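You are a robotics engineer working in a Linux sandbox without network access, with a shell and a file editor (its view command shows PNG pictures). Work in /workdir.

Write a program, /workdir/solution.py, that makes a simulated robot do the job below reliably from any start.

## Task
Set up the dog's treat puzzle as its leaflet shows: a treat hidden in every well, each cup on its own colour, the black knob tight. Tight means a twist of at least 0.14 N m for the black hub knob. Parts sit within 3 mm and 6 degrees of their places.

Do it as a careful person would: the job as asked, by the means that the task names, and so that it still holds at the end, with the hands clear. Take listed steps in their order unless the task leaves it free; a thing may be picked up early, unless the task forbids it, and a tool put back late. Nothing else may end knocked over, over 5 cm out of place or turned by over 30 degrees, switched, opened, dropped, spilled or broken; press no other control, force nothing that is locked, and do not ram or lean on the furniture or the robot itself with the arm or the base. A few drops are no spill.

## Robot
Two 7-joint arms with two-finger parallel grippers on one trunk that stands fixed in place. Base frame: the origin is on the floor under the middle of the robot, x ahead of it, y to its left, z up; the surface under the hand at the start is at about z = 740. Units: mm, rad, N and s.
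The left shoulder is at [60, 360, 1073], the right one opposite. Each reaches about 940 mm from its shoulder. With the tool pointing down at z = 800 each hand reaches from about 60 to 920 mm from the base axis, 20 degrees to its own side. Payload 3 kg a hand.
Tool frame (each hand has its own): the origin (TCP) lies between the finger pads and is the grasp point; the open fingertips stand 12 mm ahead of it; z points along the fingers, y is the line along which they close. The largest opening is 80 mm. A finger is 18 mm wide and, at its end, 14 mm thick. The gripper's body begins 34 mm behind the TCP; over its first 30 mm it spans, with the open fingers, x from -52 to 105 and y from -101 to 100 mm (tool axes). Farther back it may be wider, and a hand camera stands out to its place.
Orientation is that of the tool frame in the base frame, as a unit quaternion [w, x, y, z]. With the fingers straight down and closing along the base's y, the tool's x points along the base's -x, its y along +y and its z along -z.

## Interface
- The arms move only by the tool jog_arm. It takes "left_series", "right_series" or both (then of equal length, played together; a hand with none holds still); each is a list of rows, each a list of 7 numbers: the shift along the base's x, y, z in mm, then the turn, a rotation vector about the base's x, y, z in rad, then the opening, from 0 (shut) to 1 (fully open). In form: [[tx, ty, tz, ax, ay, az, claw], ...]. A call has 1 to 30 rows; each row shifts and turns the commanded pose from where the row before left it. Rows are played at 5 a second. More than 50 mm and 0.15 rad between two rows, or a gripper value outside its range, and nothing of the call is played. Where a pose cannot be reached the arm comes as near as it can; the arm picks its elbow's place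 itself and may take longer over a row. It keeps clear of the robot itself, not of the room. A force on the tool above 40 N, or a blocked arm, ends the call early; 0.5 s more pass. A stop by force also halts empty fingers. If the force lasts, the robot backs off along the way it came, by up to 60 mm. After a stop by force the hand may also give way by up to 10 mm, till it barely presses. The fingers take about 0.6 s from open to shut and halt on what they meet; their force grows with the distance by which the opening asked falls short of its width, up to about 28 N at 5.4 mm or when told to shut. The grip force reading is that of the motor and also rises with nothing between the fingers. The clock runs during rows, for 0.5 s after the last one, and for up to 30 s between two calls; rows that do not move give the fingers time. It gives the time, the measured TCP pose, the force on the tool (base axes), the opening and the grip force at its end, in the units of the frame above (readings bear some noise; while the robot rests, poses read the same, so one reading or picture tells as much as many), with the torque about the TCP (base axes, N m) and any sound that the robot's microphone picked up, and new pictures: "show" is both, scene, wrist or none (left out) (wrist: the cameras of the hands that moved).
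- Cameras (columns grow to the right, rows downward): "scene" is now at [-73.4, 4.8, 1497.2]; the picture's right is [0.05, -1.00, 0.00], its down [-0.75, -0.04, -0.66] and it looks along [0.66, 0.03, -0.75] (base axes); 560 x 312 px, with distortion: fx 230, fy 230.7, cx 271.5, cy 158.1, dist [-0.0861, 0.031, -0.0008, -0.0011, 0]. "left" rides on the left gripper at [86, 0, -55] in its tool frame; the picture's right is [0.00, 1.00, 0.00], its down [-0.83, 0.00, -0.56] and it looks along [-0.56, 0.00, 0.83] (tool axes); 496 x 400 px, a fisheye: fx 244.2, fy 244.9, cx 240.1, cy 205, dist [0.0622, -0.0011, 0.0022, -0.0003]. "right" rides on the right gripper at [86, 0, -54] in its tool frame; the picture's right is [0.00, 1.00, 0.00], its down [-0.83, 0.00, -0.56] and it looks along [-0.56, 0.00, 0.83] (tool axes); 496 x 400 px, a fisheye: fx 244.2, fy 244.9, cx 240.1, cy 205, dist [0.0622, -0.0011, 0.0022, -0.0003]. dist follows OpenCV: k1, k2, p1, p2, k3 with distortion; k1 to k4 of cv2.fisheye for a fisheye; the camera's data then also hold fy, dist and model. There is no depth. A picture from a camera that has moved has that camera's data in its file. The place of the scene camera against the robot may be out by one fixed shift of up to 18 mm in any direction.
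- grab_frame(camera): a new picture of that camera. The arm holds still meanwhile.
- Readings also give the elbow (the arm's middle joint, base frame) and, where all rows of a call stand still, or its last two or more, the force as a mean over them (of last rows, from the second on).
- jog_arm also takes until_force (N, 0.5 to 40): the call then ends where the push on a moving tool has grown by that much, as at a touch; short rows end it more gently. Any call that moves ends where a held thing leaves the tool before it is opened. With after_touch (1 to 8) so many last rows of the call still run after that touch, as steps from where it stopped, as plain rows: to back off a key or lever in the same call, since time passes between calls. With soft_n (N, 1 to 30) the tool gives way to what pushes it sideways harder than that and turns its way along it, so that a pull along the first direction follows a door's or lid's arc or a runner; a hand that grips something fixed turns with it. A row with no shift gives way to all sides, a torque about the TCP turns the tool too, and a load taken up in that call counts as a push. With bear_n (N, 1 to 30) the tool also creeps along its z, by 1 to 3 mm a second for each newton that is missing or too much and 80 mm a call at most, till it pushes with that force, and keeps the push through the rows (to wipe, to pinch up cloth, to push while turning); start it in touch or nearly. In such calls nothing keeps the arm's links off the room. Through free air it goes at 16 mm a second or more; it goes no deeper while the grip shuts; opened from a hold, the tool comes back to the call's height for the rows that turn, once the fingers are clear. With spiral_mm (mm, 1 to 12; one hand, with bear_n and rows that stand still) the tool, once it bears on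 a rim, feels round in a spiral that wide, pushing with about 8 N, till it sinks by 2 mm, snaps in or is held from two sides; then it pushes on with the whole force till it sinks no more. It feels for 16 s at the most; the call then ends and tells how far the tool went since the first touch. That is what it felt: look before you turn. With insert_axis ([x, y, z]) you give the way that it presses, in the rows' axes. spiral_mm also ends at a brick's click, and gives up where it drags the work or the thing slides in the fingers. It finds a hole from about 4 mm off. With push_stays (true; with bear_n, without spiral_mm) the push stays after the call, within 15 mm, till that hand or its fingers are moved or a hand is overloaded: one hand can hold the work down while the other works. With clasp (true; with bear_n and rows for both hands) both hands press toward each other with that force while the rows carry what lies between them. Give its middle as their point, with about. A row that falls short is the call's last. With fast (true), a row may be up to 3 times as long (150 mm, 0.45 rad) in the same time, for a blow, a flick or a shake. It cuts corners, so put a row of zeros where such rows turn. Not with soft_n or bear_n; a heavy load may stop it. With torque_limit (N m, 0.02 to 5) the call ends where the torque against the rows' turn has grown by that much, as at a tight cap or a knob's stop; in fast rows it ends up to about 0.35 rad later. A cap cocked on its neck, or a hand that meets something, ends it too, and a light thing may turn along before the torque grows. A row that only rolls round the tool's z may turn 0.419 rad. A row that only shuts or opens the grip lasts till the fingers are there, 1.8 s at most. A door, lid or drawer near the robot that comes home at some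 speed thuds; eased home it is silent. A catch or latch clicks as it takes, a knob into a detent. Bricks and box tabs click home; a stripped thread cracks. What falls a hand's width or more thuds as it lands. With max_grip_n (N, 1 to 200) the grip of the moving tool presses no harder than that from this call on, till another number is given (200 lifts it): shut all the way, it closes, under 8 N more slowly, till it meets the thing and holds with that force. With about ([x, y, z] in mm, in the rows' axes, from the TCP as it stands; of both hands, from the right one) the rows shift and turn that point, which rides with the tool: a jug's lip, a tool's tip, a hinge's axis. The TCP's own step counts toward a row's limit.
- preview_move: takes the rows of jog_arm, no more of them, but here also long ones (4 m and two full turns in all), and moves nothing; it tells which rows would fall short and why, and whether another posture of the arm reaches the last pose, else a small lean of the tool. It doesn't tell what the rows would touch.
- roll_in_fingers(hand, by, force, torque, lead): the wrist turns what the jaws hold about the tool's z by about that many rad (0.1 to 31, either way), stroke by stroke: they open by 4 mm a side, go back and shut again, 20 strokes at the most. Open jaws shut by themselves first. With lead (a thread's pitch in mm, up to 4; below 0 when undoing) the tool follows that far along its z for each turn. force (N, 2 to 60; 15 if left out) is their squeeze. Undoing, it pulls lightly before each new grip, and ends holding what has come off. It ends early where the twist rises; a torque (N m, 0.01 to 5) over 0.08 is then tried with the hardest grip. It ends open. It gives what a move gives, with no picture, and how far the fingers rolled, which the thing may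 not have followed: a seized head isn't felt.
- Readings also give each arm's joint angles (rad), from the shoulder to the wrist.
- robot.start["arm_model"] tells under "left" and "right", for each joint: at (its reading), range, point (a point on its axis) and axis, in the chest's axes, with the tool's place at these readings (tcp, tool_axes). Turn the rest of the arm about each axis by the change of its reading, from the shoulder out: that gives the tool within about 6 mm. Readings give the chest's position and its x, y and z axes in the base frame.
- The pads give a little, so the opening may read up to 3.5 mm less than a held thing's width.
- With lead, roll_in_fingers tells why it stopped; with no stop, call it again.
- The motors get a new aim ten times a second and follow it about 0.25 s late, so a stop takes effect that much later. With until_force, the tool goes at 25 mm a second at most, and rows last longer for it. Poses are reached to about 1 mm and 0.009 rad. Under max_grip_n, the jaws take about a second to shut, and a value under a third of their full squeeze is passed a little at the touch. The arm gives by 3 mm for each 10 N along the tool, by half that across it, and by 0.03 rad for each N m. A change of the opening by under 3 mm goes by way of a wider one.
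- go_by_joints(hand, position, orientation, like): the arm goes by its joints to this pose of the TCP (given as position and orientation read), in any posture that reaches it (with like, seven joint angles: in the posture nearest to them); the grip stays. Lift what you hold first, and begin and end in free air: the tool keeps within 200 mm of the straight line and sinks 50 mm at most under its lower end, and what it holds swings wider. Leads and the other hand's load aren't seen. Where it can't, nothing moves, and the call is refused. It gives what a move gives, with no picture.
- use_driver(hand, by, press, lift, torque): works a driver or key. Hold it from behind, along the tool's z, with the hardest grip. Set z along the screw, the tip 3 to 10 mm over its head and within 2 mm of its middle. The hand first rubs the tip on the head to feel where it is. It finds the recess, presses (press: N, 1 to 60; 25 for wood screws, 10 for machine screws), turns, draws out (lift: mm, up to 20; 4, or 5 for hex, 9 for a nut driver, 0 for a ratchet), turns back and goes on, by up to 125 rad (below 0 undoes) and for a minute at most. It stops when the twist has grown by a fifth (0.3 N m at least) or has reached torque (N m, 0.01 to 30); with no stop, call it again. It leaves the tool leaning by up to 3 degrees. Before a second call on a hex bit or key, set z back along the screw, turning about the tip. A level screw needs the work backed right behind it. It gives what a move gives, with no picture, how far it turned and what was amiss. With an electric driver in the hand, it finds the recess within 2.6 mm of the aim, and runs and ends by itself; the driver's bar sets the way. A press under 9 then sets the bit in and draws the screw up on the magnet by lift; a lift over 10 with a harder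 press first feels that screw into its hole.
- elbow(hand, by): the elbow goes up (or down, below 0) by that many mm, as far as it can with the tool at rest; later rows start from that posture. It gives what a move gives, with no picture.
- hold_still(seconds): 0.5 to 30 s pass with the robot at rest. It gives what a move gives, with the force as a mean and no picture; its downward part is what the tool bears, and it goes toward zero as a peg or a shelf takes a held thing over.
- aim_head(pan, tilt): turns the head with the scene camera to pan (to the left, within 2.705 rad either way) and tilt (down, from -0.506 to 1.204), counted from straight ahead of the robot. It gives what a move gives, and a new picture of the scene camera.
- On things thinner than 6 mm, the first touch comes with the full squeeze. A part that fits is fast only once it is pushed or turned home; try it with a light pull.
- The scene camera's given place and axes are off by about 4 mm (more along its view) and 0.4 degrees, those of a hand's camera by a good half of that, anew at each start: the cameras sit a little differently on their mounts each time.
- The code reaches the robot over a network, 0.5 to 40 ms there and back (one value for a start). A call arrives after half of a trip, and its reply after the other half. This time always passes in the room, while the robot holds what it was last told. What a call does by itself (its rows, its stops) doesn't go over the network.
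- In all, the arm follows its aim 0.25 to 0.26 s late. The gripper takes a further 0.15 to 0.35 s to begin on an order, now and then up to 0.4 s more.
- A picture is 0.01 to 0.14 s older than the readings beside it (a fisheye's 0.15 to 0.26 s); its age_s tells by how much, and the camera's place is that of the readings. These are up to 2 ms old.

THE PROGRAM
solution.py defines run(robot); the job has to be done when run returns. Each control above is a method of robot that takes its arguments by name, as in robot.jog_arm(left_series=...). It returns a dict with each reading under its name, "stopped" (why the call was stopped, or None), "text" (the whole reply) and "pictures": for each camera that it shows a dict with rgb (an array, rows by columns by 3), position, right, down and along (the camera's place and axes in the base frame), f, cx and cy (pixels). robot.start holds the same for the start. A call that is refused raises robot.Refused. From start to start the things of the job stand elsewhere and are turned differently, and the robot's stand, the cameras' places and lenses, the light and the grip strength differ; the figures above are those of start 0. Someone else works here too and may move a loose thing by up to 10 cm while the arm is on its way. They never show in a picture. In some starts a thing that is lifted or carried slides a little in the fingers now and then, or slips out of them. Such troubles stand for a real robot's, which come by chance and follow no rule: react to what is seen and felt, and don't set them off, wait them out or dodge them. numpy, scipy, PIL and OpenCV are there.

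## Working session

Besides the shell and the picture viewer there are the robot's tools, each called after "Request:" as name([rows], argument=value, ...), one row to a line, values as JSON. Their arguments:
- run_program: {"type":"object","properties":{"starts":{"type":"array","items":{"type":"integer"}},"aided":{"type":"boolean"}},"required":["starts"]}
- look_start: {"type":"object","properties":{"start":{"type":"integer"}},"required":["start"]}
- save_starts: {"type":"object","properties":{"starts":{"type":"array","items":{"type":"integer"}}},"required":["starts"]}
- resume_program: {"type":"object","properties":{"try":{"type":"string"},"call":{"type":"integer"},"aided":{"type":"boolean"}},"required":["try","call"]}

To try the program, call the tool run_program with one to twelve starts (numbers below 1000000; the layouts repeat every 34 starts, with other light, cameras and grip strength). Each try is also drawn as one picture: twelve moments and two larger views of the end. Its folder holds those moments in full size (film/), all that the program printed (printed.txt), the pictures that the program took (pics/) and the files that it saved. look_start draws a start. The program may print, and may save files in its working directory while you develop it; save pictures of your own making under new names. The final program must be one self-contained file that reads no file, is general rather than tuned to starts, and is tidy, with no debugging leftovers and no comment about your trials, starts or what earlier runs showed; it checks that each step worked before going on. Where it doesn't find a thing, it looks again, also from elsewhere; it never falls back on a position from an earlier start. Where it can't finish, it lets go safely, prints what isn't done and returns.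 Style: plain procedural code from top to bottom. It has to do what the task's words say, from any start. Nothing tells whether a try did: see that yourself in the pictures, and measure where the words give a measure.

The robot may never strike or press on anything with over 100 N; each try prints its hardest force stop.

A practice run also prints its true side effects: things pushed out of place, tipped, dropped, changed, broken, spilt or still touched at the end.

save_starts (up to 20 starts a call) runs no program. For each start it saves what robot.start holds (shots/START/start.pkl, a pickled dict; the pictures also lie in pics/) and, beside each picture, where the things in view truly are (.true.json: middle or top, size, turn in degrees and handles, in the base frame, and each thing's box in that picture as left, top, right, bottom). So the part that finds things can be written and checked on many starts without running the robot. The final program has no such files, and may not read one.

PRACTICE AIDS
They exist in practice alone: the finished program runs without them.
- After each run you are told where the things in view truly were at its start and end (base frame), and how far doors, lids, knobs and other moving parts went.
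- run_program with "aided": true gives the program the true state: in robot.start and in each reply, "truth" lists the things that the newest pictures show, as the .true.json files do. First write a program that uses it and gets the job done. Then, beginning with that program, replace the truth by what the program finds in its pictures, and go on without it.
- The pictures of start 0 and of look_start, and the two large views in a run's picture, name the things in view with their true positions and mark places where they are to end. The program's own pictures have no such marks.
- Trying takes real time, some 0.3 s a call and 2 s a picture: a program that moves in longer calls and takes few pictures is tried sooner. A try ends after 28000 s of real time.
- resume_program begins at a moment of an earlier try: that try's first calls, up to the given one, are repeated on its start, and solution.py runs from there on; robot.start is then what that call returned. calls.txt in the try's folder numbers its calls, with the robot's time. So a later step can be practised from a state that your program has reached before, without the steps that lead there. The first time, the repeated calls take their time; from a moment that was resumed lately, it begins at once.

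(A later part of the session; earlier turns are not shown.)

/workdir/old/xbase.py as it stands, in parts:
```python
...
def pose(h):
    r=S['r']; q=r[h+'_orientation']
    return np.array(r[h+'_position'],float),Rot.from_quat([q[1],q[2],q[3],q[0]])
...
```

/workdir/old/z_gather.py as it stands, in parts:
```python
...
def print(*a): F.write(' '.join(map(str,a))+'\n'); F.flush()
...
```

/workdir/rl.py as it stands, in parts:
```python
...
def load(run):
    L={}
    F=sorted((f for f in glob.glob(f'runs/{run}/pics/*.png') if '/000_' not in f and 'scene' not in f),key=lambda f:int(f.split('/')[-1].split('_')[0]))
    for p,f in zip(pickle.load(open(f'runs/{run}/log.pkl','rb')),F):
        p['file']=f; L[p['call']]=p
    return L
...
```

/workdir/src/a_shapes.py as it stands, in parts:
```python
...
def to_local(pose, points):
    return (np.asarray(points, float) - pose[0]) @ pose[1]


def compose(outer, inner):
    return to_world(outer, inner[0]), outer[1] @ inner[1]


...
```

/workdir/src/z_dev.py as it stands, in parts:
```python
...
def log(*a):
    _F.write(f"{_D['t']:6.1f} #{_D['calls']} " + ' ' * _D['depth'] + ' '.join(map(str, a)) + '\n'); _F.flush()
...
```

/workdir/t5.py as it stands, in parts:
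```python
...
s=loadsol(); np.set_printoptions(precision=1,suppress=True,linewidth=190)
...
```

```bash
cd /workdir && cat src/i_steps.py src/z_dev.py devlib.py
```

```text
# ---------------------------------------------------------------- the leaflet's steps

PLACES = dict(treat=[(*at, -9) for at in WELLS], cover=[(50, y, 15) for y in (TRACK_Y, -TRACK_Y)],
              peg=[(*at, 6) for at in PEG_HOLES], wheel=[(0, 0, 10)], knob=[(0, 0, 30)])
SET_DOWN = dict(cover=-100 * X, knob=7 * Z)  # from its place, where a part is set down to be slid or screwed home
SEATED = dict(MARKS, treat=[('treat', [lathe([(10, 6.5)])], 1)], peg=[('grey', SHAPE['peg'][1:], 1)])  # what shows
KNOB_TORQUE, KNOB_LEAD = 0.2, 1.2


def open_places(kind):
    """The places on the base that still want a part of this kind."""
    places = [(*S['rings'][kind], 17)] if kind in CUPS else PLACES[kind]
    return [place for place in places if place not in [part['place'] for part in S['parts']]]


def choose(kind, goal):
    """The loose part to take next and the hand for it: one that can go straight to its place if there is one."""
    parts = sorted(loose(kind), key=lambda part: norm(part['pose'][0] - goal[0]))
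    for planner in (lambda part: direct_plan(part, goal, surroundings(part)), lambda part: make_plan(part, goal)):
        for part in parts:
            plan = planner(part)
            if plan:
                return part, plan['hand']
    return parts[0], nearest_hand(parts[0]['pose'][0])


def fetch(kind, goal, barred):
    """Pick up a loose part, by another grip than those that have failed. Returns the plan if a hand holds it."""
    part, hand = choose(kind, goal)
    part, pictures = inspect(hand, part)
    while part:
        plan = make_plan(part, goal, barred)
        if not plan:
            barred.clear()
            break
        if can_travel(plan['hand'], plan['grip']):
            if pick(part, plan, pictures):
                return plan
            part = None
        barred.append(plan)
    return None


def bring(kind, place, barred):
    """Try once to bring a part to this place. Returns the hand that still holds it there, if any."""
    plan = fetch(kind, on_base(place), barred)
    if not plan:
        return None
    hand = plan['hand']
    if plan['relay']:
        put_aside(hand, *plan['relay'])
    elif set_in(hand, place):
        return hand
    if holding(hand):
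        barred.append(plan)
        put_away(hand, on_base(place), compose(plan['grip'], plan['hold']))
    if holding(hand):
        raise Stuck(f'there is no spot to put the {NAME[kind]} down')
    if S['held'][hand]:
        look_for_lost(hand)
    return None


def handiest(poses):
    """The hand for which these poses are least awkward."""
    return min(HANDS, key=lambda hand: sum(strain(hand, pose) for pose in poses) + (hand != S['working']))


def slide_home(place, offset):
    """Push a cover from this offset along its track to the stop, with shut fingers behind its handle."""
    def behind(x, aside, height=29):
        return on_base((x - 23.5, place[1] + aside, height))[0], S['base'][1] @ turn(-0.25 * Y) @ DOWN

    x, hand = place[0] + offset[0], handiest([behind(place[0] + 4, 0)])
    if not travel(hand, behind(x - 10, 0, 59), 0):
        return
    for aside in (0, 4, -4):
        if move(hand, behind(x - 10, aside), 5, until_force=3) and settle(hand, behind(x - 10, aside)):
            if x > place[0] - 8 or move(hand, behind(place[0] - 8, aside), 5, until_force=3):
                nudge(hand, S['base'][1] @ X * 12, 0.8, until_force=2)
            x = to_local(S['base'], tool(hand)[0])[0] + 23.5
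        nudge(hand, S['base'][1] @ X * -6)
        if x > place[0] - 2:
            break
    nudge(hand, 30 * Z, 12)


def screw_home(hand, place, high):
    """Turn the knob, which is that high over its place, till it is tight. The grip is put right between turns."""
    for by in (3, 31, 31, 31, 31):
        S['reading'] = S['robot'].roll_in_fingers(hand=hand, by=by, force=20, torque=KNOB_TORQUE, lead=KNOB_LEAD)
        S['tight'], S['held'][hand] = 'rose to the torque' in S['reading']['text'], None
        high = max(0, high - S['reading']['fingers rolled'] * KNOB_LEAD / (2 * np.pi))
        set_opening(hand, WIDTH['knob'] + 14)
        position, R = tool(hand)
        position[2] = on_base(place)[0][2] + high + 5.5
        if S['tight'] or not move(hand, (position, turn(Z * lean_and_yaw(R @ DOWN)[1]) @ DOWN), 2, until_force=3):
            break
    nudge(hand, 40 * Z, 12)


def tighten(place, high):
    """Take hold of the knob on its post and screw it home."""
    point = on_base(place)[0] + (high + 5.5) * Z
    hand = nearest_hand(point)
    grip = point, turn(Z * middle_yaw(hand, point)) @ DOWN
    if travel(hand, shifted(grip, 30 * Z), WIDTH['knob'] + 14) and move(hand, grip, 3, until_force=3):
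        settle(hand, grip)
        screw_home(hand, place, high)


def turn_wheel(wheel, yaw):
    """Take one fin of the wheel between the fingers and lead it back from this yaw."""
    def at_fin(yaw, side, way):
        R = wheel['pose'][1] @ turn(Z * yaw)
        return wheel['pose'][0] + R @ [0, 38.5 * side, 11], R @ turn(Z * way * np.pi / 2) @ DOWN

    around, options = surroundings(wheel), []
    for hand in HANDS:
        for fin in ((1, 1), (1, -1), (-1, 1), (-1, -1)):
            poses = [at_fin(yaw * share, *fin) for share in (1, 0.67, 0.33, 0)]
            options.append((sum(strain(hand, pose) + crowding(pose, 22, around) for pose in poses), hand, poses))
    cost, hand, poses = min(options, key=lambda option: option[0] + (option[1] != S['working']))
    if cost < np.inf and travel(hand, shifted(poses[0], 40 * Z), 22):
        if move(hand, poses[0], 4, until_force=3) and play(hand, path_through(hand, poses[1:], 3), until_force=4):
            settle(hand, poses[-1])
            set_opening(hand, 9)
            set_opening(hand, 22)
        nudge(hand, 40 * Z, 12)


def reseat(place, offset):
    """Take a peg that leans in its hole by its head, draw it upright and out, and set it in again."""
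    seat, lean = shifted(on_base(place), Z * max(0, offset[2] - 2)), S['base'][1] @ X * 1.5 * offset[0]
    grips = [(seat[0] + lean + Z * (PADS_AT['peg'] + 7), seat[1] @ turn(Z * spin) @ DOWN) for spin in (0, np.pi)]
    hand, grip = min(((hand, grip) for hand in HANDS for grip in grips), key=lambda option: strain(*option))
    if not travel(hand, shifted(grip, 35 * Z), 54):
        return
    if move(hand, grip, 3, until_force=3) and abs(set_opening(hand, 0) - WIDTH['peg']) < 5:
        S['held'][hand] = 'peg', compose(inverse(shifted(grip, -lean)), seat)
        nudge(hand, -lean, 1, until_force=4)
        nudge(hand, 20 * Z, 2, until_force=6)
        insert(hand, on_base(place), ENTRY['peg'])
    let_go(hand)


def offset_of(part, pictures):
    """The pose of a set part against its place, as the pictures show it; None if they show no such part there."""
    kind, goal = part['kind'], part['pose']
    if len(pictures) < 2:
        return None
    above = solids_of([other for other in S['parts'] if other['place'] and other['place'][2] > part['place'][2]])
    above += [(S['base'], rail) for rail in RAILS if kind in ('treat', 'cover', 'peg')]
    views = [dict(picture, hidden=silhouette(picture, above, 2)) for picture in pictures]
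    spread = [4, 4, 4, 0.05, 0.05, 0.4 if kind in ORIENTED else FIXED]
    starts = [(shift, R) for R in (attitudes(kind)[0] if kind == 'wheel' else [np.eye(3)])
              for shift in np.linspace(0 * X, SET_DOWN.get(kind, 0), dict(cover=11, knob=2).get(kind, 1))]
    pose, shares, _ = max((fit(views, SEATED[kind], compose(goal, start), spread, (7, 5, 3, 2, 2)) for start in starts),
                          key=lambda found: found[1].mean())
    if shares.mean() > 0.33 and filled(SEATED[kind], views, pose) > 0.42:
        return compose(inverse(goal), pose)
    return None


def yaw_of(offset):
    return wrap(lean_and_yaw(offset[1])[1], np.pi)


def seated(kind, offset):
    """Whether a part at this offset from its place is as it should be."""
    near = offset and np.abs(offset[0]).max() < (4.5 if kind == 'treat' else 2.5) and tilt_of(offset) < 5 * DEG
    return bool(near) and (kind != 'wheel' or abs(yaw_of(offset)) < 3 * DEG) and (kind != 'knob' or S['tight'])


def put_right(part, offset):
    """Set in again, slide, turn or screw home a part that is nearly in place. Returns whether it was such a part."""
    (x, y, z), kind, place = offset[0], part['kind'], part['place']
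    if kind == 'peg' and np.hypot(x, y) < 10:
        reseat(place, offset[0])
    elif tilt_of(offset) > 5 * DEG or abs(y) > 2.5:
        return False
    elif kind == 'cover' and x < 0 and abs(z) < 2.5 and any(hole[1] == place[1] for hole in open_places('peg')):
        slide_home(place, offset[0])
    elif kind == 'wheel' and max(abs(x), abs(z)) < 2.5:
        turn_wheel(part, yaw_of(offset))
    elif kind == 'knob' and abs(x) < 2.5 and z < 10:
        tighten(place, max(0, z))
    else:
        return False
    return True


def check(kind, place):
    """Look whether a part sits in this place, put it right if it nearly does, and note it as set if it does."""
    part, pictures = dict(kind=kind, pose=on_base(place), place=place), []
    S['parts'].append(part)
    for _ in range(4):
        hand = nearest_hand(part['pose'][0])
        for _ in range(1 if pictures else 2):
            pictures += filter(None, [look_at(hand, part['pose'][0], pictures, 150)])
        if not follow_base(pictures[-2:]):
            before = part['pose'][0]
            locate_base(hand)
            if norm(part['pose'][0] - before) > 2:
                pictures = two_views(hand, part['pose'][0], 150)
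        offset = offset_of(part, pictures[-2:])
        if seated(kind, offset):
            return True
        if offset and put_right(part, offset):
            pictures = []
    forget(part)
    update(pictures[-2:], part['pose'][0], 125)
    return False


def search(kind):
    """Look for parts that have gone missing: over the table, and in the places into which they may have fallen."""
    for _ in range(4):
        survey()
        for place in open_places(kind):
            if len(loose(kind)) < wanted(kind):
                check(kind, place)
        if loose(kind) or not wanted(kind):
            return
    raise Stuck(f'no {NAME[kind]} is to be found')


def set_all(kind):
    """Do one step of the leaflet: fill every place for this kind of part."""
    barred, missed = [], 0
    for _ in range(10 + 3 * wanted(kind)):
        if wanted(kind) - len(loose(kind)) > missed or wanted(kind) and not loose(kind):
            search(kind)
        missed = max(0, wanted(kind) - len(loose(kind)))
        if not wanted(kind):
            return
        place = open_places(kind)[0]
        hand = bring(kind, np.add(place, SET_DOWN.get(kind, 0)), barred)
        if not hand:
            continue
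        if kind == 'knob':
            screw_home(hand, place, SET_DOWN[kind][2])
        else:
            let_go(hand)
        if kind == 'cover':
            slide_home(place, SET_DOWN[kind])
        check(kind, place)
    if wanted(kind):
        raise Stuck(f"a {NAME[kind]} couldn't be brought to its place")


def review():
    """Look at all the set parts that are not hidden, since a later step may have disturbed them."""
    pictures = two_views(nearest_hand(S['base'][0]), S['base'][0], 220)
    follow_base(pictures)
    lids = [part['place'] for part in S['parts'] if part['place'] and part['kind'] != 'treat']
    for part in [part for part in S['parts'] if part['place']]:
        hidden = part['kind'] == 'treat' and any(norm(np.subtract(lid, part['place'])[:2]) < 35 for lid in lids)
        if not hidden and not seated(part['kind'], offset_of(part, pictures)):
            forget(part)
            check(part['kind'], part['place'])


def clear_hands():
    """Put down what is still held, and take the hands out of the way."""
    for hand in HANDS:
        if holding(hand):
            nudge(hand, Z * (S['deck'] + TABLE_Z + 12 - tool(hand)[0][2]), 3, until_force=3)
            let_go(hand)
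    if S['working']:
        park(S['working'])


def run(robot):
    S.update(robot=robot, reading=robot.start, working=None, parts=[], surveys=0, wood={}, tight=False,
             deck=TABLE_HEIGHT - TABLE_Z, opening=dict.fromkeys(HANDS, 80), held=dict.fromkeys(HANDS),
             mount=dict.fromkeys(HANDS, (np.zeros(3), np.eye(3))))
    try:
        get_bearings()
        for _ in range(2 * len(SHAPE)):
            steps = [kind for kind in SHAPE if wanted(kind)]
            if steps:
                set_all(steps[0])
                review()
    except (Stuck, robot.Refused) as trouble:
        print(f'Stopped: {trouble}.')
    clear_hands()
    undone = [f'{wanted(kind)} x {NAME[kind]} not in place' for kind in SHAPE if wanted(kind)]
    undone += [] if S['tight'] else ['the knob not tight']
    print('Not done: ' + ', '.join(undone) + '.' if undone else 'The puzzle is set up.')


# ================= development only
import pickle, time, traceback
np.set_printoptions(precision=1, suppress=True, linewidth=200)
_F = open('log.txt', 'w'); _PICS = []; _D = dict(depth=0, calls=0, truth=None, t=0)
def log(*a):
    _F.write(f"{_D['t']:6.1f} #{_D['calls']} " + ' ' * _D['depth'] + ' '.join(map(str, a)) + '\n'); _F.flush()
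def _kind(name):
    w = name.split(); return w[0] if w[-1] == 'cup' else w[-1]
def _rel(p): return np.asarray(p) - (S['bench'][0] if 'bench' in S else 0)
def _true(kind, p):
    T = [t for t in _D['truth'] or [] if kind in t['name'] and 'centre' in t]
    if not T: return ''
    t = min(T, key=lambda t: norm(np.array(t['centre']) - p))
    return f"err{p - np.array(t['centre'])} t{t['tilt']} y{t['yaw']}"
def _show(v):
    if isinstance(v, tuple) and len(v) == 2 and isinstance(v[1], np.ndarray) and v[1].shape == (3, 3):
        R = v[1] @ DOWN if v[1][2, 2] < -0.3 else v[1]; l, y = lean_and_yaw(R)
        return f"({_rel(v[0]) if norm(v[0]) > 400 else v[0]} l{norm(l) / DEG:.0f} y{y / DEG:.1f})"
        if 'rgb' in v: return 'pic'
        if 'kind' in v: return f"{v['kind']}{_show(v['pose'])} s{v.get('score', 0):.2f} {_true(v['kind'], v['pose'][0])}"
        return '{' + ' '.join(f'{k}:{_show(x)}' for k, x in v.items()) + '}'
    if isinstance(v, (list, tuple)): return '[' + ' '.join(map(_show, v)) + ']'
    if isinstance(v, float): return f'{v:.1f}'
    return str(v)
class _Robot:
    def __init__(self, robot): self.robot = robot; self.start = robot.start; self.Refused = robot.Refused
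    def __getattr__(self, name):
        def call(**kw):
            _D['calls'] += 1
            try: r = getattr(self.robot, name)(**kw)
            except self.Refused as e: log('REFUSED', name, e); raise
            _D['t'] = r.get('time', _D['t'])
            if r.get('truth'): _D['truth'] = r['truth']['things'] if isinstance(r['truth'], dict) else r['truth']
            known = ('time', 'left_', 'right_', 'chest', 'head', 'left j', 'right j')
            text = ' / '.join(l for l in r['text'].split('\n') if not l.startswith(known))
            h = kw.get('hand') or ('left' if 'left_series' in kw else 'right')
            if 'left_joint angles' in r:
                _D.setdefault('q', []).append((_D['calls'], r['left_joint angles'], r['right_joint angles']))
                if 'bench' in S: _D['room'] = min(_D.get('room', 999), elbow_room('left', np.array([r['left_joint angles']]))[0])
            if name == 'preview_move':
                if 'fall short' in text: log('PREVIEW', text[:300])
            elif name != 'grab_frame' and (r.get('stopped') or name not in ('jog_arm', 'go_by_joints') or 'leant' in text or 'touch' in text or 'bear_n' in kw or 'sound' in text or 'short' in text):
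                if 'changed by as much' in text: text = 'TOUCH ' + text.split('as the tool got')[-1]
                log('>', name, {k: v for k, v in kw.items() if 'series' not in k}, _rel(r[h + '_position']), 'F', r[h + '_ft_force'], 'T', r[h + '_wrist_torque'], 'w', r[h + '_grip_width'], '|', r.get('stopped') and 'STOP', text[:420])
            return r
        return call
def _wrap(name, after=None, before=False):
    f = globals()[name]
    def g(*a, **k):
        if before: log(name, *([before(*a)] if callable(before) else [_show(x) for x in a]))
        _D['depth'] += 1
        try: r = f(*a, **k)
        finally: _D['depth'] -= 1
        note = after(r, *a, **k) if after else _show(r)
        if note is not None: log(name, '->', note)
        return r
    globals()[name] = g
def _pic(r, hand):
    _PICS.append(dict(call=_D['calls'], truth=_D['truth'], base=S['base'], bench=S['bench'], held=S['held'][hand], mount=S['mount'][hand], wood=dict(S['wood']),
                      parts=[dict(p) for p in S['parts']], **{k: v for k, v in r.items() if k not in ('rgb', 'free', 'colour', 'light', 'cues')}))
_fit = fit
def fit(*a, **k):
    r = _fit(*a, **k); _D.setdefault('shares', []).append(r[1]); del _D['shares'][:-4]; return r
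def _q(n=1): return ' '.join(str(np.round(q * 100).astype(int)) for q in _D['shares'][-n:])
_wrap('look', _pic)
_wrap('fit_mount', lambda r, p, s: f"{S['base'][0]} yaw {lean_and_yaw(S['base'][1])[1] / DEG:.2f} mount {r[0]} {turn_vector(r[1]) / DEG} {_q()}")
_wrap('touch_deck'); _wrap('survey', before=True); _wrap('look_for_lost', before=True); _wrap('put_away', before=True)
_wrap('update', lambda r, p, m, radius: '\n        '.join([''] + [_show(q) for q in S['parts'] if not q['place']]) if radius > 200 else None)
_wrap('inspect', lambda r, h, p: h + ' ' + (_show(r[0]) if r[0] else 'GONE ' + _show(p)))
_wrap('make_plan', lambda r, *a: r and f"{r['hand']} {_show(r['grip'])} o{r['opening']} {_show(r['relay'])}" or 'NONE')
_wrap('still_there', lambda r, h, p, _: f"{r[0] - p['pose'][0]} {_true(p['kind'], r[0])} {_q()} fill{_D.get('fill', 0):.2f}" if r else f"MOVED {_q()} fill{_D.get('fill', 0):.2f} {_true(p['kind'], p['pose'][0])}")
_wrap('pick', lambda r, p, plan, _: f"{r} w{S['reading'][plan['hand'] + '_grip_width']} {_show(S['held'][plan['hand']])}")
_wrap('check_hold', lambda r, p: f"{_show(S['held'][p['hand']][1])} pitch{np.arcsin(S['held'][p['hand']][1][1][0, 2]) / DEG:.1f} {_true(S['held'][p['hand']][0], compose(p['tool'], S['held'][p['hand']][1])[0])} {_q(4)}")
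_wrap('follow_base', lambda r, p, *a: f"{r} {S['base'][0]} y{lean_and_yaw(S['base'][1])[1] / DEG:.2f} {_q()}")
_wrap('settle', lambda r, h, p, *a: f"{r} {tool(h)[0] - p[0]}" if not r or norm(tool(h)[0] - p[0]) > 1.2 else None)
_wrap('lower', lambda r, h, rel, *a: f"{r:.1f} {_show(rel)} xy{(compose(tool(h), S['held'][h][1])[0] - rel[0])[:2]}")
_wrap('travel', lambda r, h, e, *a: None if r else f"FAILED {h} {_show(e)} {_show(tool(h))} {S['reading'][h + '_joint angles']}")
_wrap('offset_of', lambda r, p, _: f"{p['kind']} {r and _show(r)} {_q()} fill{_D.get('fill', 0):.2f} goal-true {_true(p['kind'], p['pose'][0])}")
_wrap('filled', lambda r, *a: _D.update(fill=r))
_wrap('bring', lambda *a: None, before=lambda k, p, b: f"{k} {p} barred {len(b)}")
_wrap('check', lambda r, k, p: None if r else f'NOT SET {k} {p}')
_wrap('insert', lambda r, *a: None if r else 'INSERT FAILED')
_wrap('unwind', lambda r, h: f"{h} {S['reading'][h + '_joint angles']}", before=lambda h: f"{h} {_show(tool(h))} {S['reading'][h + '_joint angles']}")
for _n in ('reseat', 'locate_base', 'search', 'clear_hands', 'review', 'tighten', 'slide_home', 'screw_home'): _wrap(_n, lambda *a: None, before=True)
_wrap('turn_wheel', lambda *a: None, before=lambda w, y: f'{y / DEG:.1f}')
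_wrap('ring_of', lambda r, c, p: f'{c} {r}')
_wrap('swing_elbow', lambda r, h, sw: f"{h} {len(sw)} {np.round(sw[-1], 2).tolist()} got {S['reading'][h + '_joint angles']}")
_wrap('put_down', lambda *a: None, before=True)
_run = run
def run(robot):
    t0 = time.time()
    try: _run(_Robot(robot))
    except Exception: log(traceback.format_exc()); print(traceback.format_exc()[-600:])
    log('real', time.time() - t0, 'cpu', time.process_time(), 'room', _D.get('room')); pickle.dump(_PICS, open('log.pkl', 'wb'))
import numpy as np, cv2, json, pickle, glob, sys
def source(extra=()):
    return ''.join(open(f).read() for f in sorted(glob.glob('/workdir/src/[a-y]_*.py'))+list(extra))
def loadsol():
    import types
    m=types.ModuleType('sol'); open('/tmp/sol_dev.py','w').write(source()); exec(compile(source(),'/tmp/sol_dev.py','exec'),m.__dict__); return m
if __name__=='__main__':
    open('/workdir/solution.py','w').write(source(sys.argv[1:]))
```

```bash
cd /workdir && cat rl.py ed.py lg.sh dg.py vw.py t21.py t11.py src/z_exp.py; ls runs | tail -30; cp -r src old/src_020
```

```text
from t5 import *
from PIL import Image
def load(run):
    L={}
    F=sorted((f for f in glob.glob(f'runs/{run}/pics/*.png') if '/000_' not in f and 'scene' not in f),key=lambda f:int(f.split('/')[-1].split('_')[0]))
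    for p,f in zip(pickle.load(open(f'runs/{run}/log.pkl','rb')),F):
        p['file']=f; L[p['call']]=p
    return L
def pic(p):
    q=dict(p); q['rgb']=np.array(Image.open(p['file']).convert('RGB')); s.S.update(base=p['base'],bench=p['bench'],wood=dict(p['wood']),parts=[dict(x) for x in p['parts']],held={p['hand']:p['held']})
    return s.prepare(q)
def before(L,call,n): return [pic(L[c]) for c in sorted(c for c in L if c<=call)[-n:]]
def show(p,marks,pose,size=300,z=2):
    c=s.project(p,pose[0]); A=np.array([[z,0,size/2-c[0]*z],[0,z,size/2-c[1]*z]],float)
    im=cv2.warpAffine(p['rgb'],A,(size,size),flags=cv2.INTER_CUBIC)
    for k,sh,sg in marks:
        _,px,nn=s.outline(p,pose,sh,p.get('hidden'))
        if not len(px): continue
        o,w=s.edges(p,k,px,nn*sg,2)
        for q,a,b in zip(px,o,w): cv2.circle(im,tuple(int(v) for v in (q*z+A[:,2]).round()),1,(0,255,0) if b>.6 and abs(a)<1.2 else (255,0,255) if b>.6 else (0,200,255),-1)
    return im
def sub(f,a,b,n=1):
    f=f if '/' in f else __import__('glob').glob(f'/workdir/src/{f}_*.py')[0]
    s=open(f).read(); assert s.count(a)>=1,(f,a); assert n!=1 or s.count(a)==1,(f,a,s.count(a)); open(f,'w').write(s.replace(a,b))
def redef(f,name,new):
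    import re,glob
    f=f if '/' in f else glob.glob(f'/workdir/src/{f}_*.py')[0]
    s=open(f).read(); i=s.index(f'def {name}('); m=re.search(r'\n\n\n(?=\S)',s[i:]); j=i+m.start()+1 if m else len(s)
    open(f,'w').write(s[:i]+new.strip('\n')+'\n'+s[j:] if new.strip() else s[:i]+s[j+2:])
#!/bin/bash
# lg.sh run [from [to]] : log lines by call number
awk -v a=${2:-0} -v b=${3:-99999} '{ if (match($2,/^#[0-9]+$/)) n=substr($2,2)+0; if (n>=a && n<=b) print }' runs/$1/log.txt | grep -v '^        [a-z]' | sed -E "s/ F \[[^]]*\] T \[[^]]*\]//; s/jog_arm //; s/\{'until_force': ([0-9]+)\}/uf\1/; s/ +/ /g; s/\| STOP TOUCH/TOUCH/; s/^ *[0-9.]+ //" | cut -c1-${W:-170}
import sys,glob,re
pat=re.compile(r'leant|blocked|FAILED|NOT SET|MOVED|GONE|put_away|look_for_lost \w|REFUSED|sound|held thing|NONE|survey$|locate_base|tighten|turn_wheel|Traceback|pick -> False|follow_base -> False|spiral|out of reach|touched|passed its limit|unwind \w|reseat')
for d in sorted(glob.glob(f'runs/{sys.argv[1]}*')):
    try: L=open(d+'/log.txt').read().split('\n')
    except FileNotFoundError: continue
    last=[l for l in L if ' real ' in l]
    print('==',d[5:],open(d+'/printed.txt').read().strip()[-200:].replace('\n',' / '),'|',re.sub(r'(\.\d)\d+',r'\1',last[-1].strip()) if last else '', 'previews',sum('PREVIEW' in l for l in L),'swings',sum('swing_elbow' in l for l in L),'relays',sum('put_down' in l for l in L))
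    n=0
    for l in L:
        if pat.search(l) and 'PREVIEW' not in l:
            n+=1
            if n<=int(sys.argv[2] if len(sys.argv)>2 else 14):
                l=re.sub(r' F \[.*?\] T \[.*?\]','',l); l=re.sub(r' +',' ',l).split(' ',2)[-1] if l.startswith(' ') else re.sub(r' +',' ',l).split(' ',1)[-1]
                print('   ',l[:150])
    if n>14: print('    ...',n)
import sys; sys.path.insert(0,'/workdir')
from rl import *
L=load(sys.argv[1]); ims=[np.array(Image.open(L[int(c)]['file']).convert('RGB')) for c in sys.argv[2:]]
while len(ims)%3: ims.append(ims[0]*0)
Image.fromarray(np.vstack([np.hstack(ims[i:i+3]) for i in range(0,len(ims),3)])).save('/workdir/view/v.png')
import devlib,pickle,numpy as np,re,time,types
from fk import fk
np.set_printoptions(precision=2,suppress=True,linewidth=200)
s=devlib.loadsol()
st=pickle.load(open('shots/22/start.pkl','rb'))
s.S.update(robot=types.SimpleNamespace(start=st),reading=dict(st),held=dict(left=None,right=None),opening=dict(left=60,right=60),parts=[])
from scipy.spatial.transform import Rotation
def setq(q,hand='left'):
    _,_,p,R=s.arm(hand,np.array([q])); x,y,z,w=Rotation.from_matrix(R[0]).as_quat()
    s.S['reading'].update({hand+'_joint angles':list(q),hand+'_position':p[0],hand+'_orientation':[w,x,y,z]})
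if __name__=='__main__':
  for r in (1,14,17,22,32):
    L=open(f'runs/014_start{r}/log.txt').read().split('\n')
    b=[l for l in L if 'fit_mount' in l][-1]; b=np.array(re.search(r'\[(.*?)\]',b).group(1).split(),float)
    s.S['bench']=s.S['base']=(b,np.eye(3))
    for i,l in enumerate(L):
        if 'FAILED left' in l and 'leant' in L[i-1]:
            q=eval(l[l.rindex('['):]); setq(q)
            m=re.search(r'\(\[(.*?)\] l(\d+) y(\S+)\)',l); end=(b+np.array(m.group(1).split(),float),s.turn(s.Z*float(m.group(3))*s.DEG)@s.DOWN)
            t=time.time(); path=s.path_through('left',s.route('left',end),48); sw=s.swing_for('left',path); t=time.time()-t
            dev=None
            if sw is not None and len(sw):
                Q=np.vstack([q,sw]); dev=np.linalg.norm(s.arm('left',(Q[1:]+Q[:-1])/2)[2]-s.tool('left')[0],axis=1)
            print(r,s.elbow_room('left',np.array([q])),len(path),None if sw is None else sw[-1:],dev,f'{t:.3f}')
from devlib import *; from lay import base; from truthlib import truth
import time, multiprocessing as mp
s=loadsol(); np.set_printoptions(precision=0,suppress=True,linewidth=190); S=s.S
def kind_of(name):
    w=name.split(); return w[0] if w[-1]=='cup' else w[-1]
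PL=[('treat',(*w,-9)) for w in s.WELLS]+[('cover',(-50,y,15)) for y in (95,-95)]+[('peg',(*h,6)) for h in s.PEG_HOLES]+[('wheel',(0,0,10)),('knob',(0,0,37))]+[(k,(*v,17)) for k,v in zip(s.CUPS,s.RING_WELLS)]
def lean(R): return round(np.degrees(np.arccos(min(1,-R[2,2]))))
def one(i):
    t0=time.time(); rng=np.random.default_rng(i); b=np.r_[base(i),776]; S['bench']=S['base']=(b,np.eye(3)); S['parts']=[]; S['working']='left'; out=[]
    for t in truth(i):
        k=kind_of(t['name'])
        if k not in s.SHAPE: continue
        c=np.array(t['centre'],float); tl=np.radians(t['tilt']); R=s.turn(s.Z*np.radians(t['yaw']+90)) if k in s.ORIENTED else np.eye(3)
        if tl>.05:
            az=0 if c[0]>b[0] else np.pi
            if k=='peg': az=np.radians(t['yaw']-90)
            R=s.turn(s.turn(s.Z*az)@s.Y*tl)@R
        S['parts'].append(dict(kind=k,pose=s.tidied(k,(c,R)),place=None))
    for k,at in PL:
        goal=s.compose(S['base'],(np.array(at,float),np.eye(3))); part=min(s.loose(k),key=lambda p:np.linalg.norm(p['pose'][0]-goal[0])); msg=''
        for step in range(3):
            plan=s.make_plan(part,goal); c=part['pose'][0]-b
            if not plan: msg+=f' NO PLAN {c} t{np.degrees(s.tilt_of(part["pose"])):.0f}'; break
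            hold=plan['hold']; sk=np.degrees(np.arcsin(abs(plan['grip'][1][:,1]@part['pose'][1][:,2]))); others=s.surroundings(part); plan['spot']=plan['relay'] and plan['relay'][0]; h=plan['hand']; S['working']=h
            cost,rel=s.best_release(h,k,hold,*(plan['relay'] or (goal,None)),others); T=s.compose(rel,s.inverse(hold))
            tilt=np.degrees(s.tilt_of(part['pose']))
            if plan['spot'] or lean(T[1])>(23 if k in s.CUPS else 1) or plan['opening']<s.WIDTH[k]+14:
                msg+=f" [{h[0]} {c[:2]} t{tilt:.0f} pick{lean(plan['grip'][1])} put{lean(T[1])} sl{np.degrees(s.tilt_of(rel)):.0f}"+(f' sk{sk:.0f}' if sk>1 else '')+(' narrow' if plan['opening']<s.WIDTH[k]+14 else '')+(f" via{(plan['spot'][0]-b)[:2]}]" if plan['spot'] else ']')
            if not plan['spot']: break
            part['pose']=plan['spot'] if s.tilt_of(rel)<1 else s.tidied(k,rel)
        part['place']=at; part['pose']=s.shifted(goal,s.X*100*(k=='cover'))
        if msg: out.append(k+msg)
    return i,b,round(time.time()-t0),out
if __name__=='__main__':
  with mp.Pool(2) as pool:
    for i,b,t,out in pool.imap(one,[int(a) for a in sys.argv[1:]] or range(34)): print(i,b[:2],f'{t}s',*out,sep=' | ',flush=True)

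# ---- experiment
def _exp(robot):
    S.update(robot=robot, reading=robot.start, working=None, parts=[], surveys=0, wood={}, tight=False,
             deck=TABLE_HEIGHT - TABLE_Z, opening=dict.fromkeys(HANDS, 80), held=dict.fromkeys(HANDS),
             mount=dict.fromkeys(HANDS, (np.zeros(3), np.eye(3))))
    get_bearings(); set_all('peg')
    for place, way in zip(PLACES['peg'], (Y, -X)):
        hand = nearest_hand(on_base(place)[0]); R = S['base'][1] @ turn(Z * (np.pi / 2 if way is Y else 0)) @ DOWN
        at = on_base(place)[0] + Z * 26 - way * 27
        travel(hand, (at + 30 * Z, R), 0); move(hand, (at, R), 4, until_force=3); nudge(hand, way * 19, 1, until_force=9); log('PUSHED', _rel(tool(hand)[0]))
        nudge(hand, -way * 5); nudge(hand, 40 * Z, 12)
    review()
    for hand in HANDS:
        take_turn(hand); R = turn(-0.9 * Y) @ turn(Z * 0.3) @ DOWN
        travel(hand, (S['base'][0] + [-240, 80 * SIDE[hand], 80], R)); log('TWIST', S['reading'][hand + '_joint angles'])
        travel(hand, (S['base'][0] + [-140, 0, 80], DOWN))
    survey(); clear_hands()
_run = _exp
016_start22
017_start35
017_start56
018_start41
018_start44
018_start45
018_start48
018_start49
018_start53
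018_start55
018_start57
018_start59
018_start62
018_start66
018_start67
019_start104
019_start120
019_start79
020_start139
020_start140
020_start142
020_start144
020_start146
020_start147
020_start148
020_start149
020_start152
020_start160
020_start162
020_start163
```

```bash
cd /workdir && cat t5.py | head -40; echo ------; cat t28.py; echo ------; cat t29.py; echo -----; grep -h "check_hold" runs/020_*/log.txt | awk '{$1="";print}' | grep -v "^$" | head -5
```

```text
from devlib import *; from lay import base
import time, os, camlib as cl, multiprocessing as mp
s=loadsol(); np.set_printoptions(precision=1,suppress=True,linewidth=190)
def kind_of(name):
    w=name.split(); return w[0] if w[-1]=='cup' else w[-1]
def dataset(n):
    L=pickle.load(open(f'data/g{n}.pkl','rb')); b=np.r_[base(n%34),776]; s.S.update(wood={},parts=[],deck=776); B=(b,np.eye(3)); s.S['bench']=s.S['base']=B
    M=pickle.load(open(f'data/m{n}.pkl','rb'))
    for p in L: p['pose']=s.compose(p['pose'],M[p['hand']][1])
    return L,M
def crop(p,kind,pose,size=150,z=3):
    c=s.project(p,pose[0]); A=np.array([[z,0,size/2-c[0]*z],[0,z,size/2-c[1]*z]],float)
    im=cv2.warpAffine(p['rgb'],A,(size,size),flags=cv2.INTER_CUBIC)
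    for _,sh,_ in s.MARKS[kind]:
        for q in s.outline(p,pose,sh)[1]: cv2.circle(im,tuple(int(v) for v in (q*z+A[:,2]).round()),0,(0,255,255),-1)
    return im
def sheet(T,name,w=12):
    T=T+[T[0]*0]*(-len(T)%w); cl.save(name,np.vstack([np.hstack(T[i:i+w]) for i in range(0,len(T),w)]))
ALL=(69,70,73,75,77,82,83,90,95,96,100,101)
def one(n):
    E=[]; bad=[]; out=[]
    L,M=dataset(n); C=[p for p in L if p['tag']=='close']; G={}
    for p in C: G.setdefault(id(p['extra']),[]).append(p)
    for P in G.values():
        t=P[0]['extra']; k=kind_of(t['name']); P=P[:2]
        t=min([u for u in P[-1]['truth'] if u['name']==t['name']] or [t],key=lambda u:np.linalg.norm(np.subtract(u['centre'],t['centre']))); c=np.array(t['centre'])
        s.S['bench']=s.S['base']=s.shifted(M[P[0]['hand']][0],s.Z)
        for p in P: s.prepare(p)
        F=s.find_parts(P,c,30,[k])
        if not F: out.append(f'{n} {k} {c} NOT FOUND'); bad+=[crop(p,k,(c,np.eye(3)),160,2) for p in P]; continue
        f=min(F,key=lambda f:np.linalg.norm(f['pose'][0]-c)); e=f['pose'][0]-c; tl=np.degrees(s.tilt_of(f['pose'])); 
        if k=='treat': tl=min(tl,180-tl)
        dy=s.wrap(np.degrees(s.lean_and_yaw(f['pose'][1])[1])-t['yaw']-90,180) if k in('cover','wheel') else 0
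        fill=s.filled(s.MARKS[k],P,f['pose'])
        E.append(((k if k not in('red','green') else 'rg',t['tilt']>3),[*e,tl-t['tilt'],dy,(f['score']-.2-fill),fill]))
        if np.linalg.norm(e)>2.2 or abs(tl-t['tilt'])>5 or abs(dy)>4 or (f['score']-.2-fill)<.6 or not f['sure']:
            out.append(f"{n} {k} {c} {e} tilt {t['tilt']} {tl:.0f} dy {dy:.0f} q {(f['score']-.2-fill):.2f} {fill:.2f}"); bad+=[crop(p,k,f['pose'],160,2) for p in P]
        for p in P:
            for q in ('colour','light','cues'): del p[q]
    return E,bad,out
------
from t21 import *
import glob
for f in glob.glob('runs/01[4-8]*/log.txt'):
    L=open(f).read().split('\n')
    b=[l for l in L if 'fit_mount' in l]
    if not b: continue
    b=np.array(re.search(r'\[(.*?)\]',b[-1]).group(1).split(),float); s.S['bench']=s.S['base']=(b,np.eye(3)); seen=set()
    for l in L:
        if 'travel -> FAILED' in l or ('swing_elbow' in l and 'got' in l):
            try: q=np.array(eval(l[l.rindex('['):]))
            except Exception: continue
            h='left' if 'left' in l else 'right'
            if len(q)!=7 or not (abs(q[4])>1.5 or q[5]<0.1) or tuple(q.round(0)) in seen: continue
            seen.add(tuple(q.round(0)))
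            Q=np.linspace(q,s.REST,41); _,_,P,R=s.arm(h,Q); H=[s.to_world(p,s.hand_points(60)) for p in zip(P,R)]
            z=np.array([x[:,2].min()-b[2] for x in H]); g=np.array([s.gap(x,s.boxed(s.leaflet()+s.fridge())) for x in H]); e=s.elbow_room(h,Q)
            print(f[5:16],h[0],q,(P[0]-b).round(),f'z0 {z[0]:.0f} dip {z.min()-z[0]:.0f} gap {g[0]:.0f} {g.min():.0f} elbow {e[0]:.0f} {e.min():.0f} ymin {(P[:,1]*s.SIDE[h]).min():.0f}')
------
from t21 import *
s.S['bench']=s.S['base']=(np.array([655,52,776.]),np.eye(3))
for h,q in (('left',[2.475, 1.325, -1.103, 2.628, 2.354, 0.265, -0.274]),('left',[2.218, 1.225, -1.145, 2.484, 2.541, 0.229, -0.675]),('right',[-1.016, -1.119, 1.817, 2.555, -0.661, -0.339, 1.665])):
    Q=np.linspace(q,s.REST,8); A=s.arm(h,Q)
    print(h); print(A[2].round().T); print(A[0][:,3].round().T)
-----
 #120 check_hold -> ([-0.7 0.3 11.7] l0 y-165.0) pitch-0.1 err[ 0.4 -0.2 0.3] t2 y18.0 [76] [81] [81] [7]
 #166 check_hold -> ([ 1.3 -0.1 12.1] l15 y45.0) pitch-15.2 err[-0.5 -0.4 -0.6] t1 y90.0 [77] [84] [76] [27]
 #201 check_hold -> ([ 0.3 0.4 12.8] l0 y-15.0) pitch-0.1 err[ 0.5 -0.8 -0.3] t1 y114.0 [85] [86] [86] [10]
 #238 check_hold -> ([-1.5 0.2 11.5] l0 y-90.0) pitch-0.2 err[-0. -0.9 0.1] t1 y2.0 [76] [89] [89] [0]
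 #273 check_hold -> ([ 1.3 0. 11.7] l15 y-90.0) pitch-15.2 err[-0.6 0.1 -0.1] t0 y101.0 [84] [86] [84] [1]
```

```bash
cd /workdir && grep -n "bring knob" runs/020_start148/log.txt; W=260 ./lg.sh 020_start148 $(grep "bring knob" runs/020_start148/log.txt | head -1 | sed -E 's/.*#([0-9]+).*/\1/') 9999 | head -40
```

```text
207: 782.9 #588 bring knob [ 0.  0. 37.] barred 0
231:1088.8 #641 bring knob [ 0.  0. 37.] barred 0
235:1114.8 #647 bring knob [ 0.  0. 37.] barred 0
245:1179.2 #669 bring knob [ 0.  0. 37.] barred 0
248:1184.0 #675 bring knob [ 0.  0. 37.] barred 0
252:1218.3 #681 bring knob [ 0.  0. 37.] barred 0
256:1252.7 #687 bring knob [ 0.  0. 37.] barred 0
260:1287.1 #693 bring knob [ 0.  0. 37.] barred 0
265:1324.6 #702 bring knob [ 0.  0. 37.] barred 0
269:1359.0 #708 bring knob [ 0.  0. 37.] barred 0
273:1393.5 #714 bring knob [ 0.  0. 37.] barred 0
277:1427.9 #720 bring knob [ 0.  0. 37.] barred 0
281:1462.2 #726 bring knob [ 0.  0. 37.] barred 0
#588 follow_base -> True [705.2 2.1 775.8] y0.07 [80 82]
#588 offset_of -> treat ([ 0.4 -0.1 -0.7] l1 y-0.0) [81 64] fill0.80 goal-true err[ 0.2 0.2 -0.2] t0 y78.0
#588 offset_of -> treat ([ 0.5 1.2 -0.3] l1 y-0.0) [66 72] fill0.82 goal-true err[-0.4 -1. -0.2] t0 y154.0
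#588 offset_of -> treat ([-0.1 -0.2 -1.8] l1 y0.0) [53 77] fill0.91 goal-true err[ 0.6 1. -0.2] t0 y180.0
#588 offset_of -> cover ([-1.1 -0.4 0.9] l0 y0.6) [0 0] fill0.77 goal-true err[-0.9 0.2 -0.2] t0 y90.0
#588 offset_of -> cover ([ 0.9 0. -0.9] l1 y0.1) [0 0] fill0.79 goal-true err[-0.7 0.2 -0.2] t0 y90.0
#588 offset_of -> peg ([0.3 0.7 0.6] l0 y-0.0) [98 66] fill0.99 goal-true err[ 0.1 0.1 -0.2] t0 y121.0
#588 offset_of -> peg ([0.2 0.9 0.6] l0 y0.0) [44 97] fill0.97 goal-true err[ 0.3 -0.9 -0.2] t0 y-120.0
#588 offset_of -> wheel ([-0.4 0.2 1.5] l1 y-0.7) [59 58] fill0.81 goal-true err[ 1.2 0.1 -0.2] t0 y-91.0
#588 bring knob [ 0. 0. 37.] barred 0
#594 inspect -> left knob([-297.1 -134.3 -27.5] l0 y0.0) s2.07 err[ 0.1 0.9 -0.7] t0 y-46.0
#594 make_plan -> left ([-297.1 -134.3 -20.5] l0 y-105.0) o48 None
#597 still_there -> [ 0.2 0. -0.5] err[ 0.3 0.9 -1.2] t0 y-46.0 [97 98 94] fill0.93
#603 pick -> True w28.6 [knob ([0.5 0. 6.7] l0 y-105.0)]
#606 check_hold -> ([-1.9 0.3 7.1] l0 y-105.0) pitch-0.5 err[ 1. -1.6 -1.2] t0 y-16.0 [54] [86] [87] [5]
#606 follow_base -> True [704.7 2.6 775.8] y-0.08 [77]
#610 > uf4 [-0.6 0.8 43.3] w 28.1 TOUCH 
#610 lower -> -0.8 ([-0.6 0.4 37. ] l0 y29.9) xy[ 0.8 -1.5]
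#610 screw_home left [0 0 30] 7.0
#611 > roll_in_fingers {'hand': 'left', 'by': 3, 'force': 20, 'torque': 0.2, 'lead': 1.2} [-3.2 5.4 45.7] w 0.0 | STOP fingers rolled: 2.967 / strokes: 2 / stopped: the grip shut on nothing
#614 > roll_in_fingers {'hand': 'left', 'by': 31, 'force': 20, 'torque': 0.2, 'lead': 1.2} [-3.1 2.1 43. ] w 14.4 | None fingers rolled: 17.628 / strokes: 7
#617 > roll_in_fingers {'hand': 'left', 'by': 31, 'force': 20, 'torque': 0.2, 'lead': 1.2} [-4.9 3. 40.3] w 14.2 | None fingers rolled: 15.708 / strokes: 6
#620 > roll_in_fingers {'hand': 'left', 'by': 31, 'force': 20, 'torque': 0.2, 'lead': 1.2} [-6.5 3.5 36.6] w 14.1 | STOP fingers rolled: 3.386 / strokes: 4 / stopped: it turns too hard, or the strokes slip, at about 0.16 N m
#623 > roll_in_fingers {'hand': 'left', 'by': 31, 'force': 20, 'torque': 0.2, 'lead': 1.2} [-8.8 7.1 39.9] w 14.2 | None fingers rolled: 18.326 / strokes: 7
#632 follow_base -> True [695.4 9.4 775.8] y-4.84 [78 76]
#632 offset_of -> knob None [ 5 14] fill0.93 goal-true err[ 37.4 -50.6 20.8] t177 y0.0
#635 follow_base -> True [695.4 9.4 775.8] y-4.80 [77 79]
#635 offset_of -> knob None [14 0] fill0.93 goal-true err[ 37.4 -50.6 20.8] t177 y0.0
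#638 follow_base -> True [695.5 9.1 775.8] y-4.81 [79 78]
#638 offset_of -> knob None [0 8] fill0.93 goal-true err[ 37.5 -50.9 20.8] t177 y0.0
#641 follow_base -> True [695.2 9.2 775.8] y-4.84 [77 73]
#641 offset_of -> knob None [9 6] fill0.93 goal-true err[ 37.2 -50.8 20.8] t177 y0.0
#641 check -> NOT SET knob (0, 0, 30)
#641 bring knob [ 0. 0. 37.] barred 0
#641 make_plan -> left ([-45.1 57.2 21.1] l17 y-72.1) o40 [([-20.2 200. -18.5] l0 y0.0) [-15 -7.5 0 7.5 15]]
#647 inspect -> left knob([-46.6 58. 8.4] l4 y-64.4) s1.90 err[ 0.6 0.3 -0.8] t177 y0.0
#647 make_plan -> NONE
#647 bring knob [ 0. 0. 37.] barred 0
#647 make_plan -> NONE
#653 inspect -> left knob([-46.4 58.8 13.4] l7 y72.3) s1.84 err[0.9 1. 4.2] t177 y0.0
```

```bash
cd /workdir && export OMP_NUM_THREADS=1 && cat > t30.py <<'EOF'
# collect pictures in which a part is held
from rl import *
import re
out=[]
for d in sorted(glob.glob('runs/01[4-9]_*')+glob.glob('runs/020_*')):
    run=d[5:]
    try: L=load(run); T=open(d+'/log.txt').read()
    except Exception as e: print(run,e); continue
    for m in re.finditer(r'#(\d+) +check_hold',T):
        c=int(m.group(1))
        if c in L and L[c]['held'] and L[c]['truth']:
            p=L[c]; k,hold=p['held']; pose=s.compose(p['tool'],hold)
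            ts=[t for t in p['truth'] if k in t['name'] and 'centre' in t]
            if not ts: continue
            t=min(ts,key=lambda t:np.linalg.norm(np.array(t['centre'])-pose[0]))
            q={a:b for a,b in p.items() if a not in('truth',)}; q['true']=t; q['run']=run; q['parts']=[]
            out.append(q)
pickle.dump(out,open('data/holds.pkl','wb')); print(len(out))
import collections
E=collections.defaultdict(list)
for p in out:
    k,hold=p['held']; e=s.to_local(p['tool'],p['true']['centre'])-hold[0]; E[k].append(e)
    if np.linalg.norm(e)>3.5: print(p['run'],p['call'],k,e,p['true']['tilt'])
for k,e in E.items(): e=np.array(e); print(k,len(e),'median',np.median(e,0),'p90 abs',np.percentile(np.abs(e-np.median(e,0)),90,axis=0))
EOF
python3 t30.py
```

```text
015_start9 [Errno 2] No such file or directory: 'runs/015_start9/log.pkl'
016_start22 [Errno 2] No such file or directory: 'runs/016_start22/log.pkl'
616
017_start35 154 treat [ 1.  -0.6  4.2] 0
017_start35 795 red [ 1.5 -0.2  3.6] 0
018_start44 319 treat [-0.   0.   3.8] 2
018_start62 774 red [0.9 0.5 3.9] 1
020_start148 664 knob [0.2 0.8 5. ] 174
020_start163 657 peg [ 0.5  0.5 -9.5] 178
020_start163 681 peg [ 0.  -0.2 -9.4] 178
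020_start163 713 peg [-0.2 -0.4 -9.8] 176
020_start163 734 peg [-0.4 -0.3 -9.4] 178
020_start163 772 peg [ 0.1  1.  -3.9] 172
020_start163 798 peg [ 0.1  0.4 -5. ] 177
020_start163 827 peg [-0.1 -0.2 -8.9] 174
020_start163 845 peg [-0.3 -0.7 -7.6] 173
020_start163 979 peg [ 0.1  0.3 -6.2] 174
020_start163 998 peg [  0.8  -0.1 -10. ] 176
020_start163 1024 peg [  0.5   0.  -10.1] 175
020_start163 1043 peg [  0.6   0.2 -10.5] 177
020_start163 1085 peg [-0.5 -0.7 -4.2] 174
020_start163 1101 peg [  1.    1.4 -11.5] 175
020_start163 1126 peg [  0.6   1.  -11. ] 178
020_start163 1144 peg [  0.2   0.5 -11.9] 175
020_start163 1183 peg [-2.5 -0.3 -4.4] 174
020_start163 1202 peg [-2.2  0.9 -8.5] 176
020_start163 1224 peg [-1.8  1.3 -5.8] 164
020_start163 1243 peg [-1.2  0.3 -5.6] 165
020_start163 1278 peg [-0.4 -0.1 -4.2] 174
020_start163 1296 peg [-0.8  1.1 -8.8] 164
020_start163 1321 peg [-0.5  1.  -9.6] 152
020_start163 1340 peg [-1.3  0.3 -9.5] 165
020_start163 1383 peg [-3.2  0.2 -3.7] 174
020_start163 1402 peg [-2.7  1.1 -8. ] 169
020_start163 1430 peg [-3.2  0.5 -7.8] 163
020_start163 1446 peg [-2.2  1.3 -5.1] 163
020_start163 1490 peg [-2.9  0.1 -6.2] 174
020_start163 1514 peg [-3.4 -0.5 -6.7] 178
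020_start163 1545 peg [-2.5  0.1 -6.1] 171
020_start163 1565 peg [-3.5  0.  -6.4] 167
020_start163 1605 peg [ 0.3 -0.5 -9.9] 178
020_start163 1627 peg [ 0.  -0.2 -9.1] 178
020_start163 1653 peg [ 1.5  0.1 -8.7] 179
020_start163 1675 peg [ 0.1  0.5 -9.4] 178
020_start163 1716 peg [ 0.6 -0.2 -7.5] 180
020_start163 1733 peg [-0.1 -0.3 -9.7] 174
020_start163 1757 peg [-0.4 -0.4 -9.5] 170
020_start163 1780 peg [ -0.6  -0.7 -10.3] 168
020_start163 1817 peg [ 1.6  0.1 -5. ] 172
020_start163 1835 peg [ 1.6 -1.5 -9.6] 179
020_start163 1858 peg [  1.3  -1.  -10.1] 171
020_start163 1874 peg [  1.9  -0.9 -12.5] 167
wheel 32 median [-0.1  0.  -0.4] p90 abs [0.9 0.5 1.2]
knob 34 median [-0.3  0.1 -0.5] p90 abs [0.8 0.6 0.8]
treat 278 median [-0.1 -0.  -0.2] p90 abs [1.  0.5 0.8]
cover 70 median [-0.1 -0.  -0.6] p90 abs [1.1 0.5 0.8]
peg 119 median [0.1 0.  0. ] p90 abs [1.9 0.9 9.7]
green 31 median [-0.1 -0.  -0.4] p90 abs [0.9 0.5 0.7]
yellow 26 median [ 0.   0.1 -0.5] p90 abs [1.  0.3 0.9]
red 26 median [ 0.   0.  -0.5] p90 abs [1.  0.5 1.1]
```

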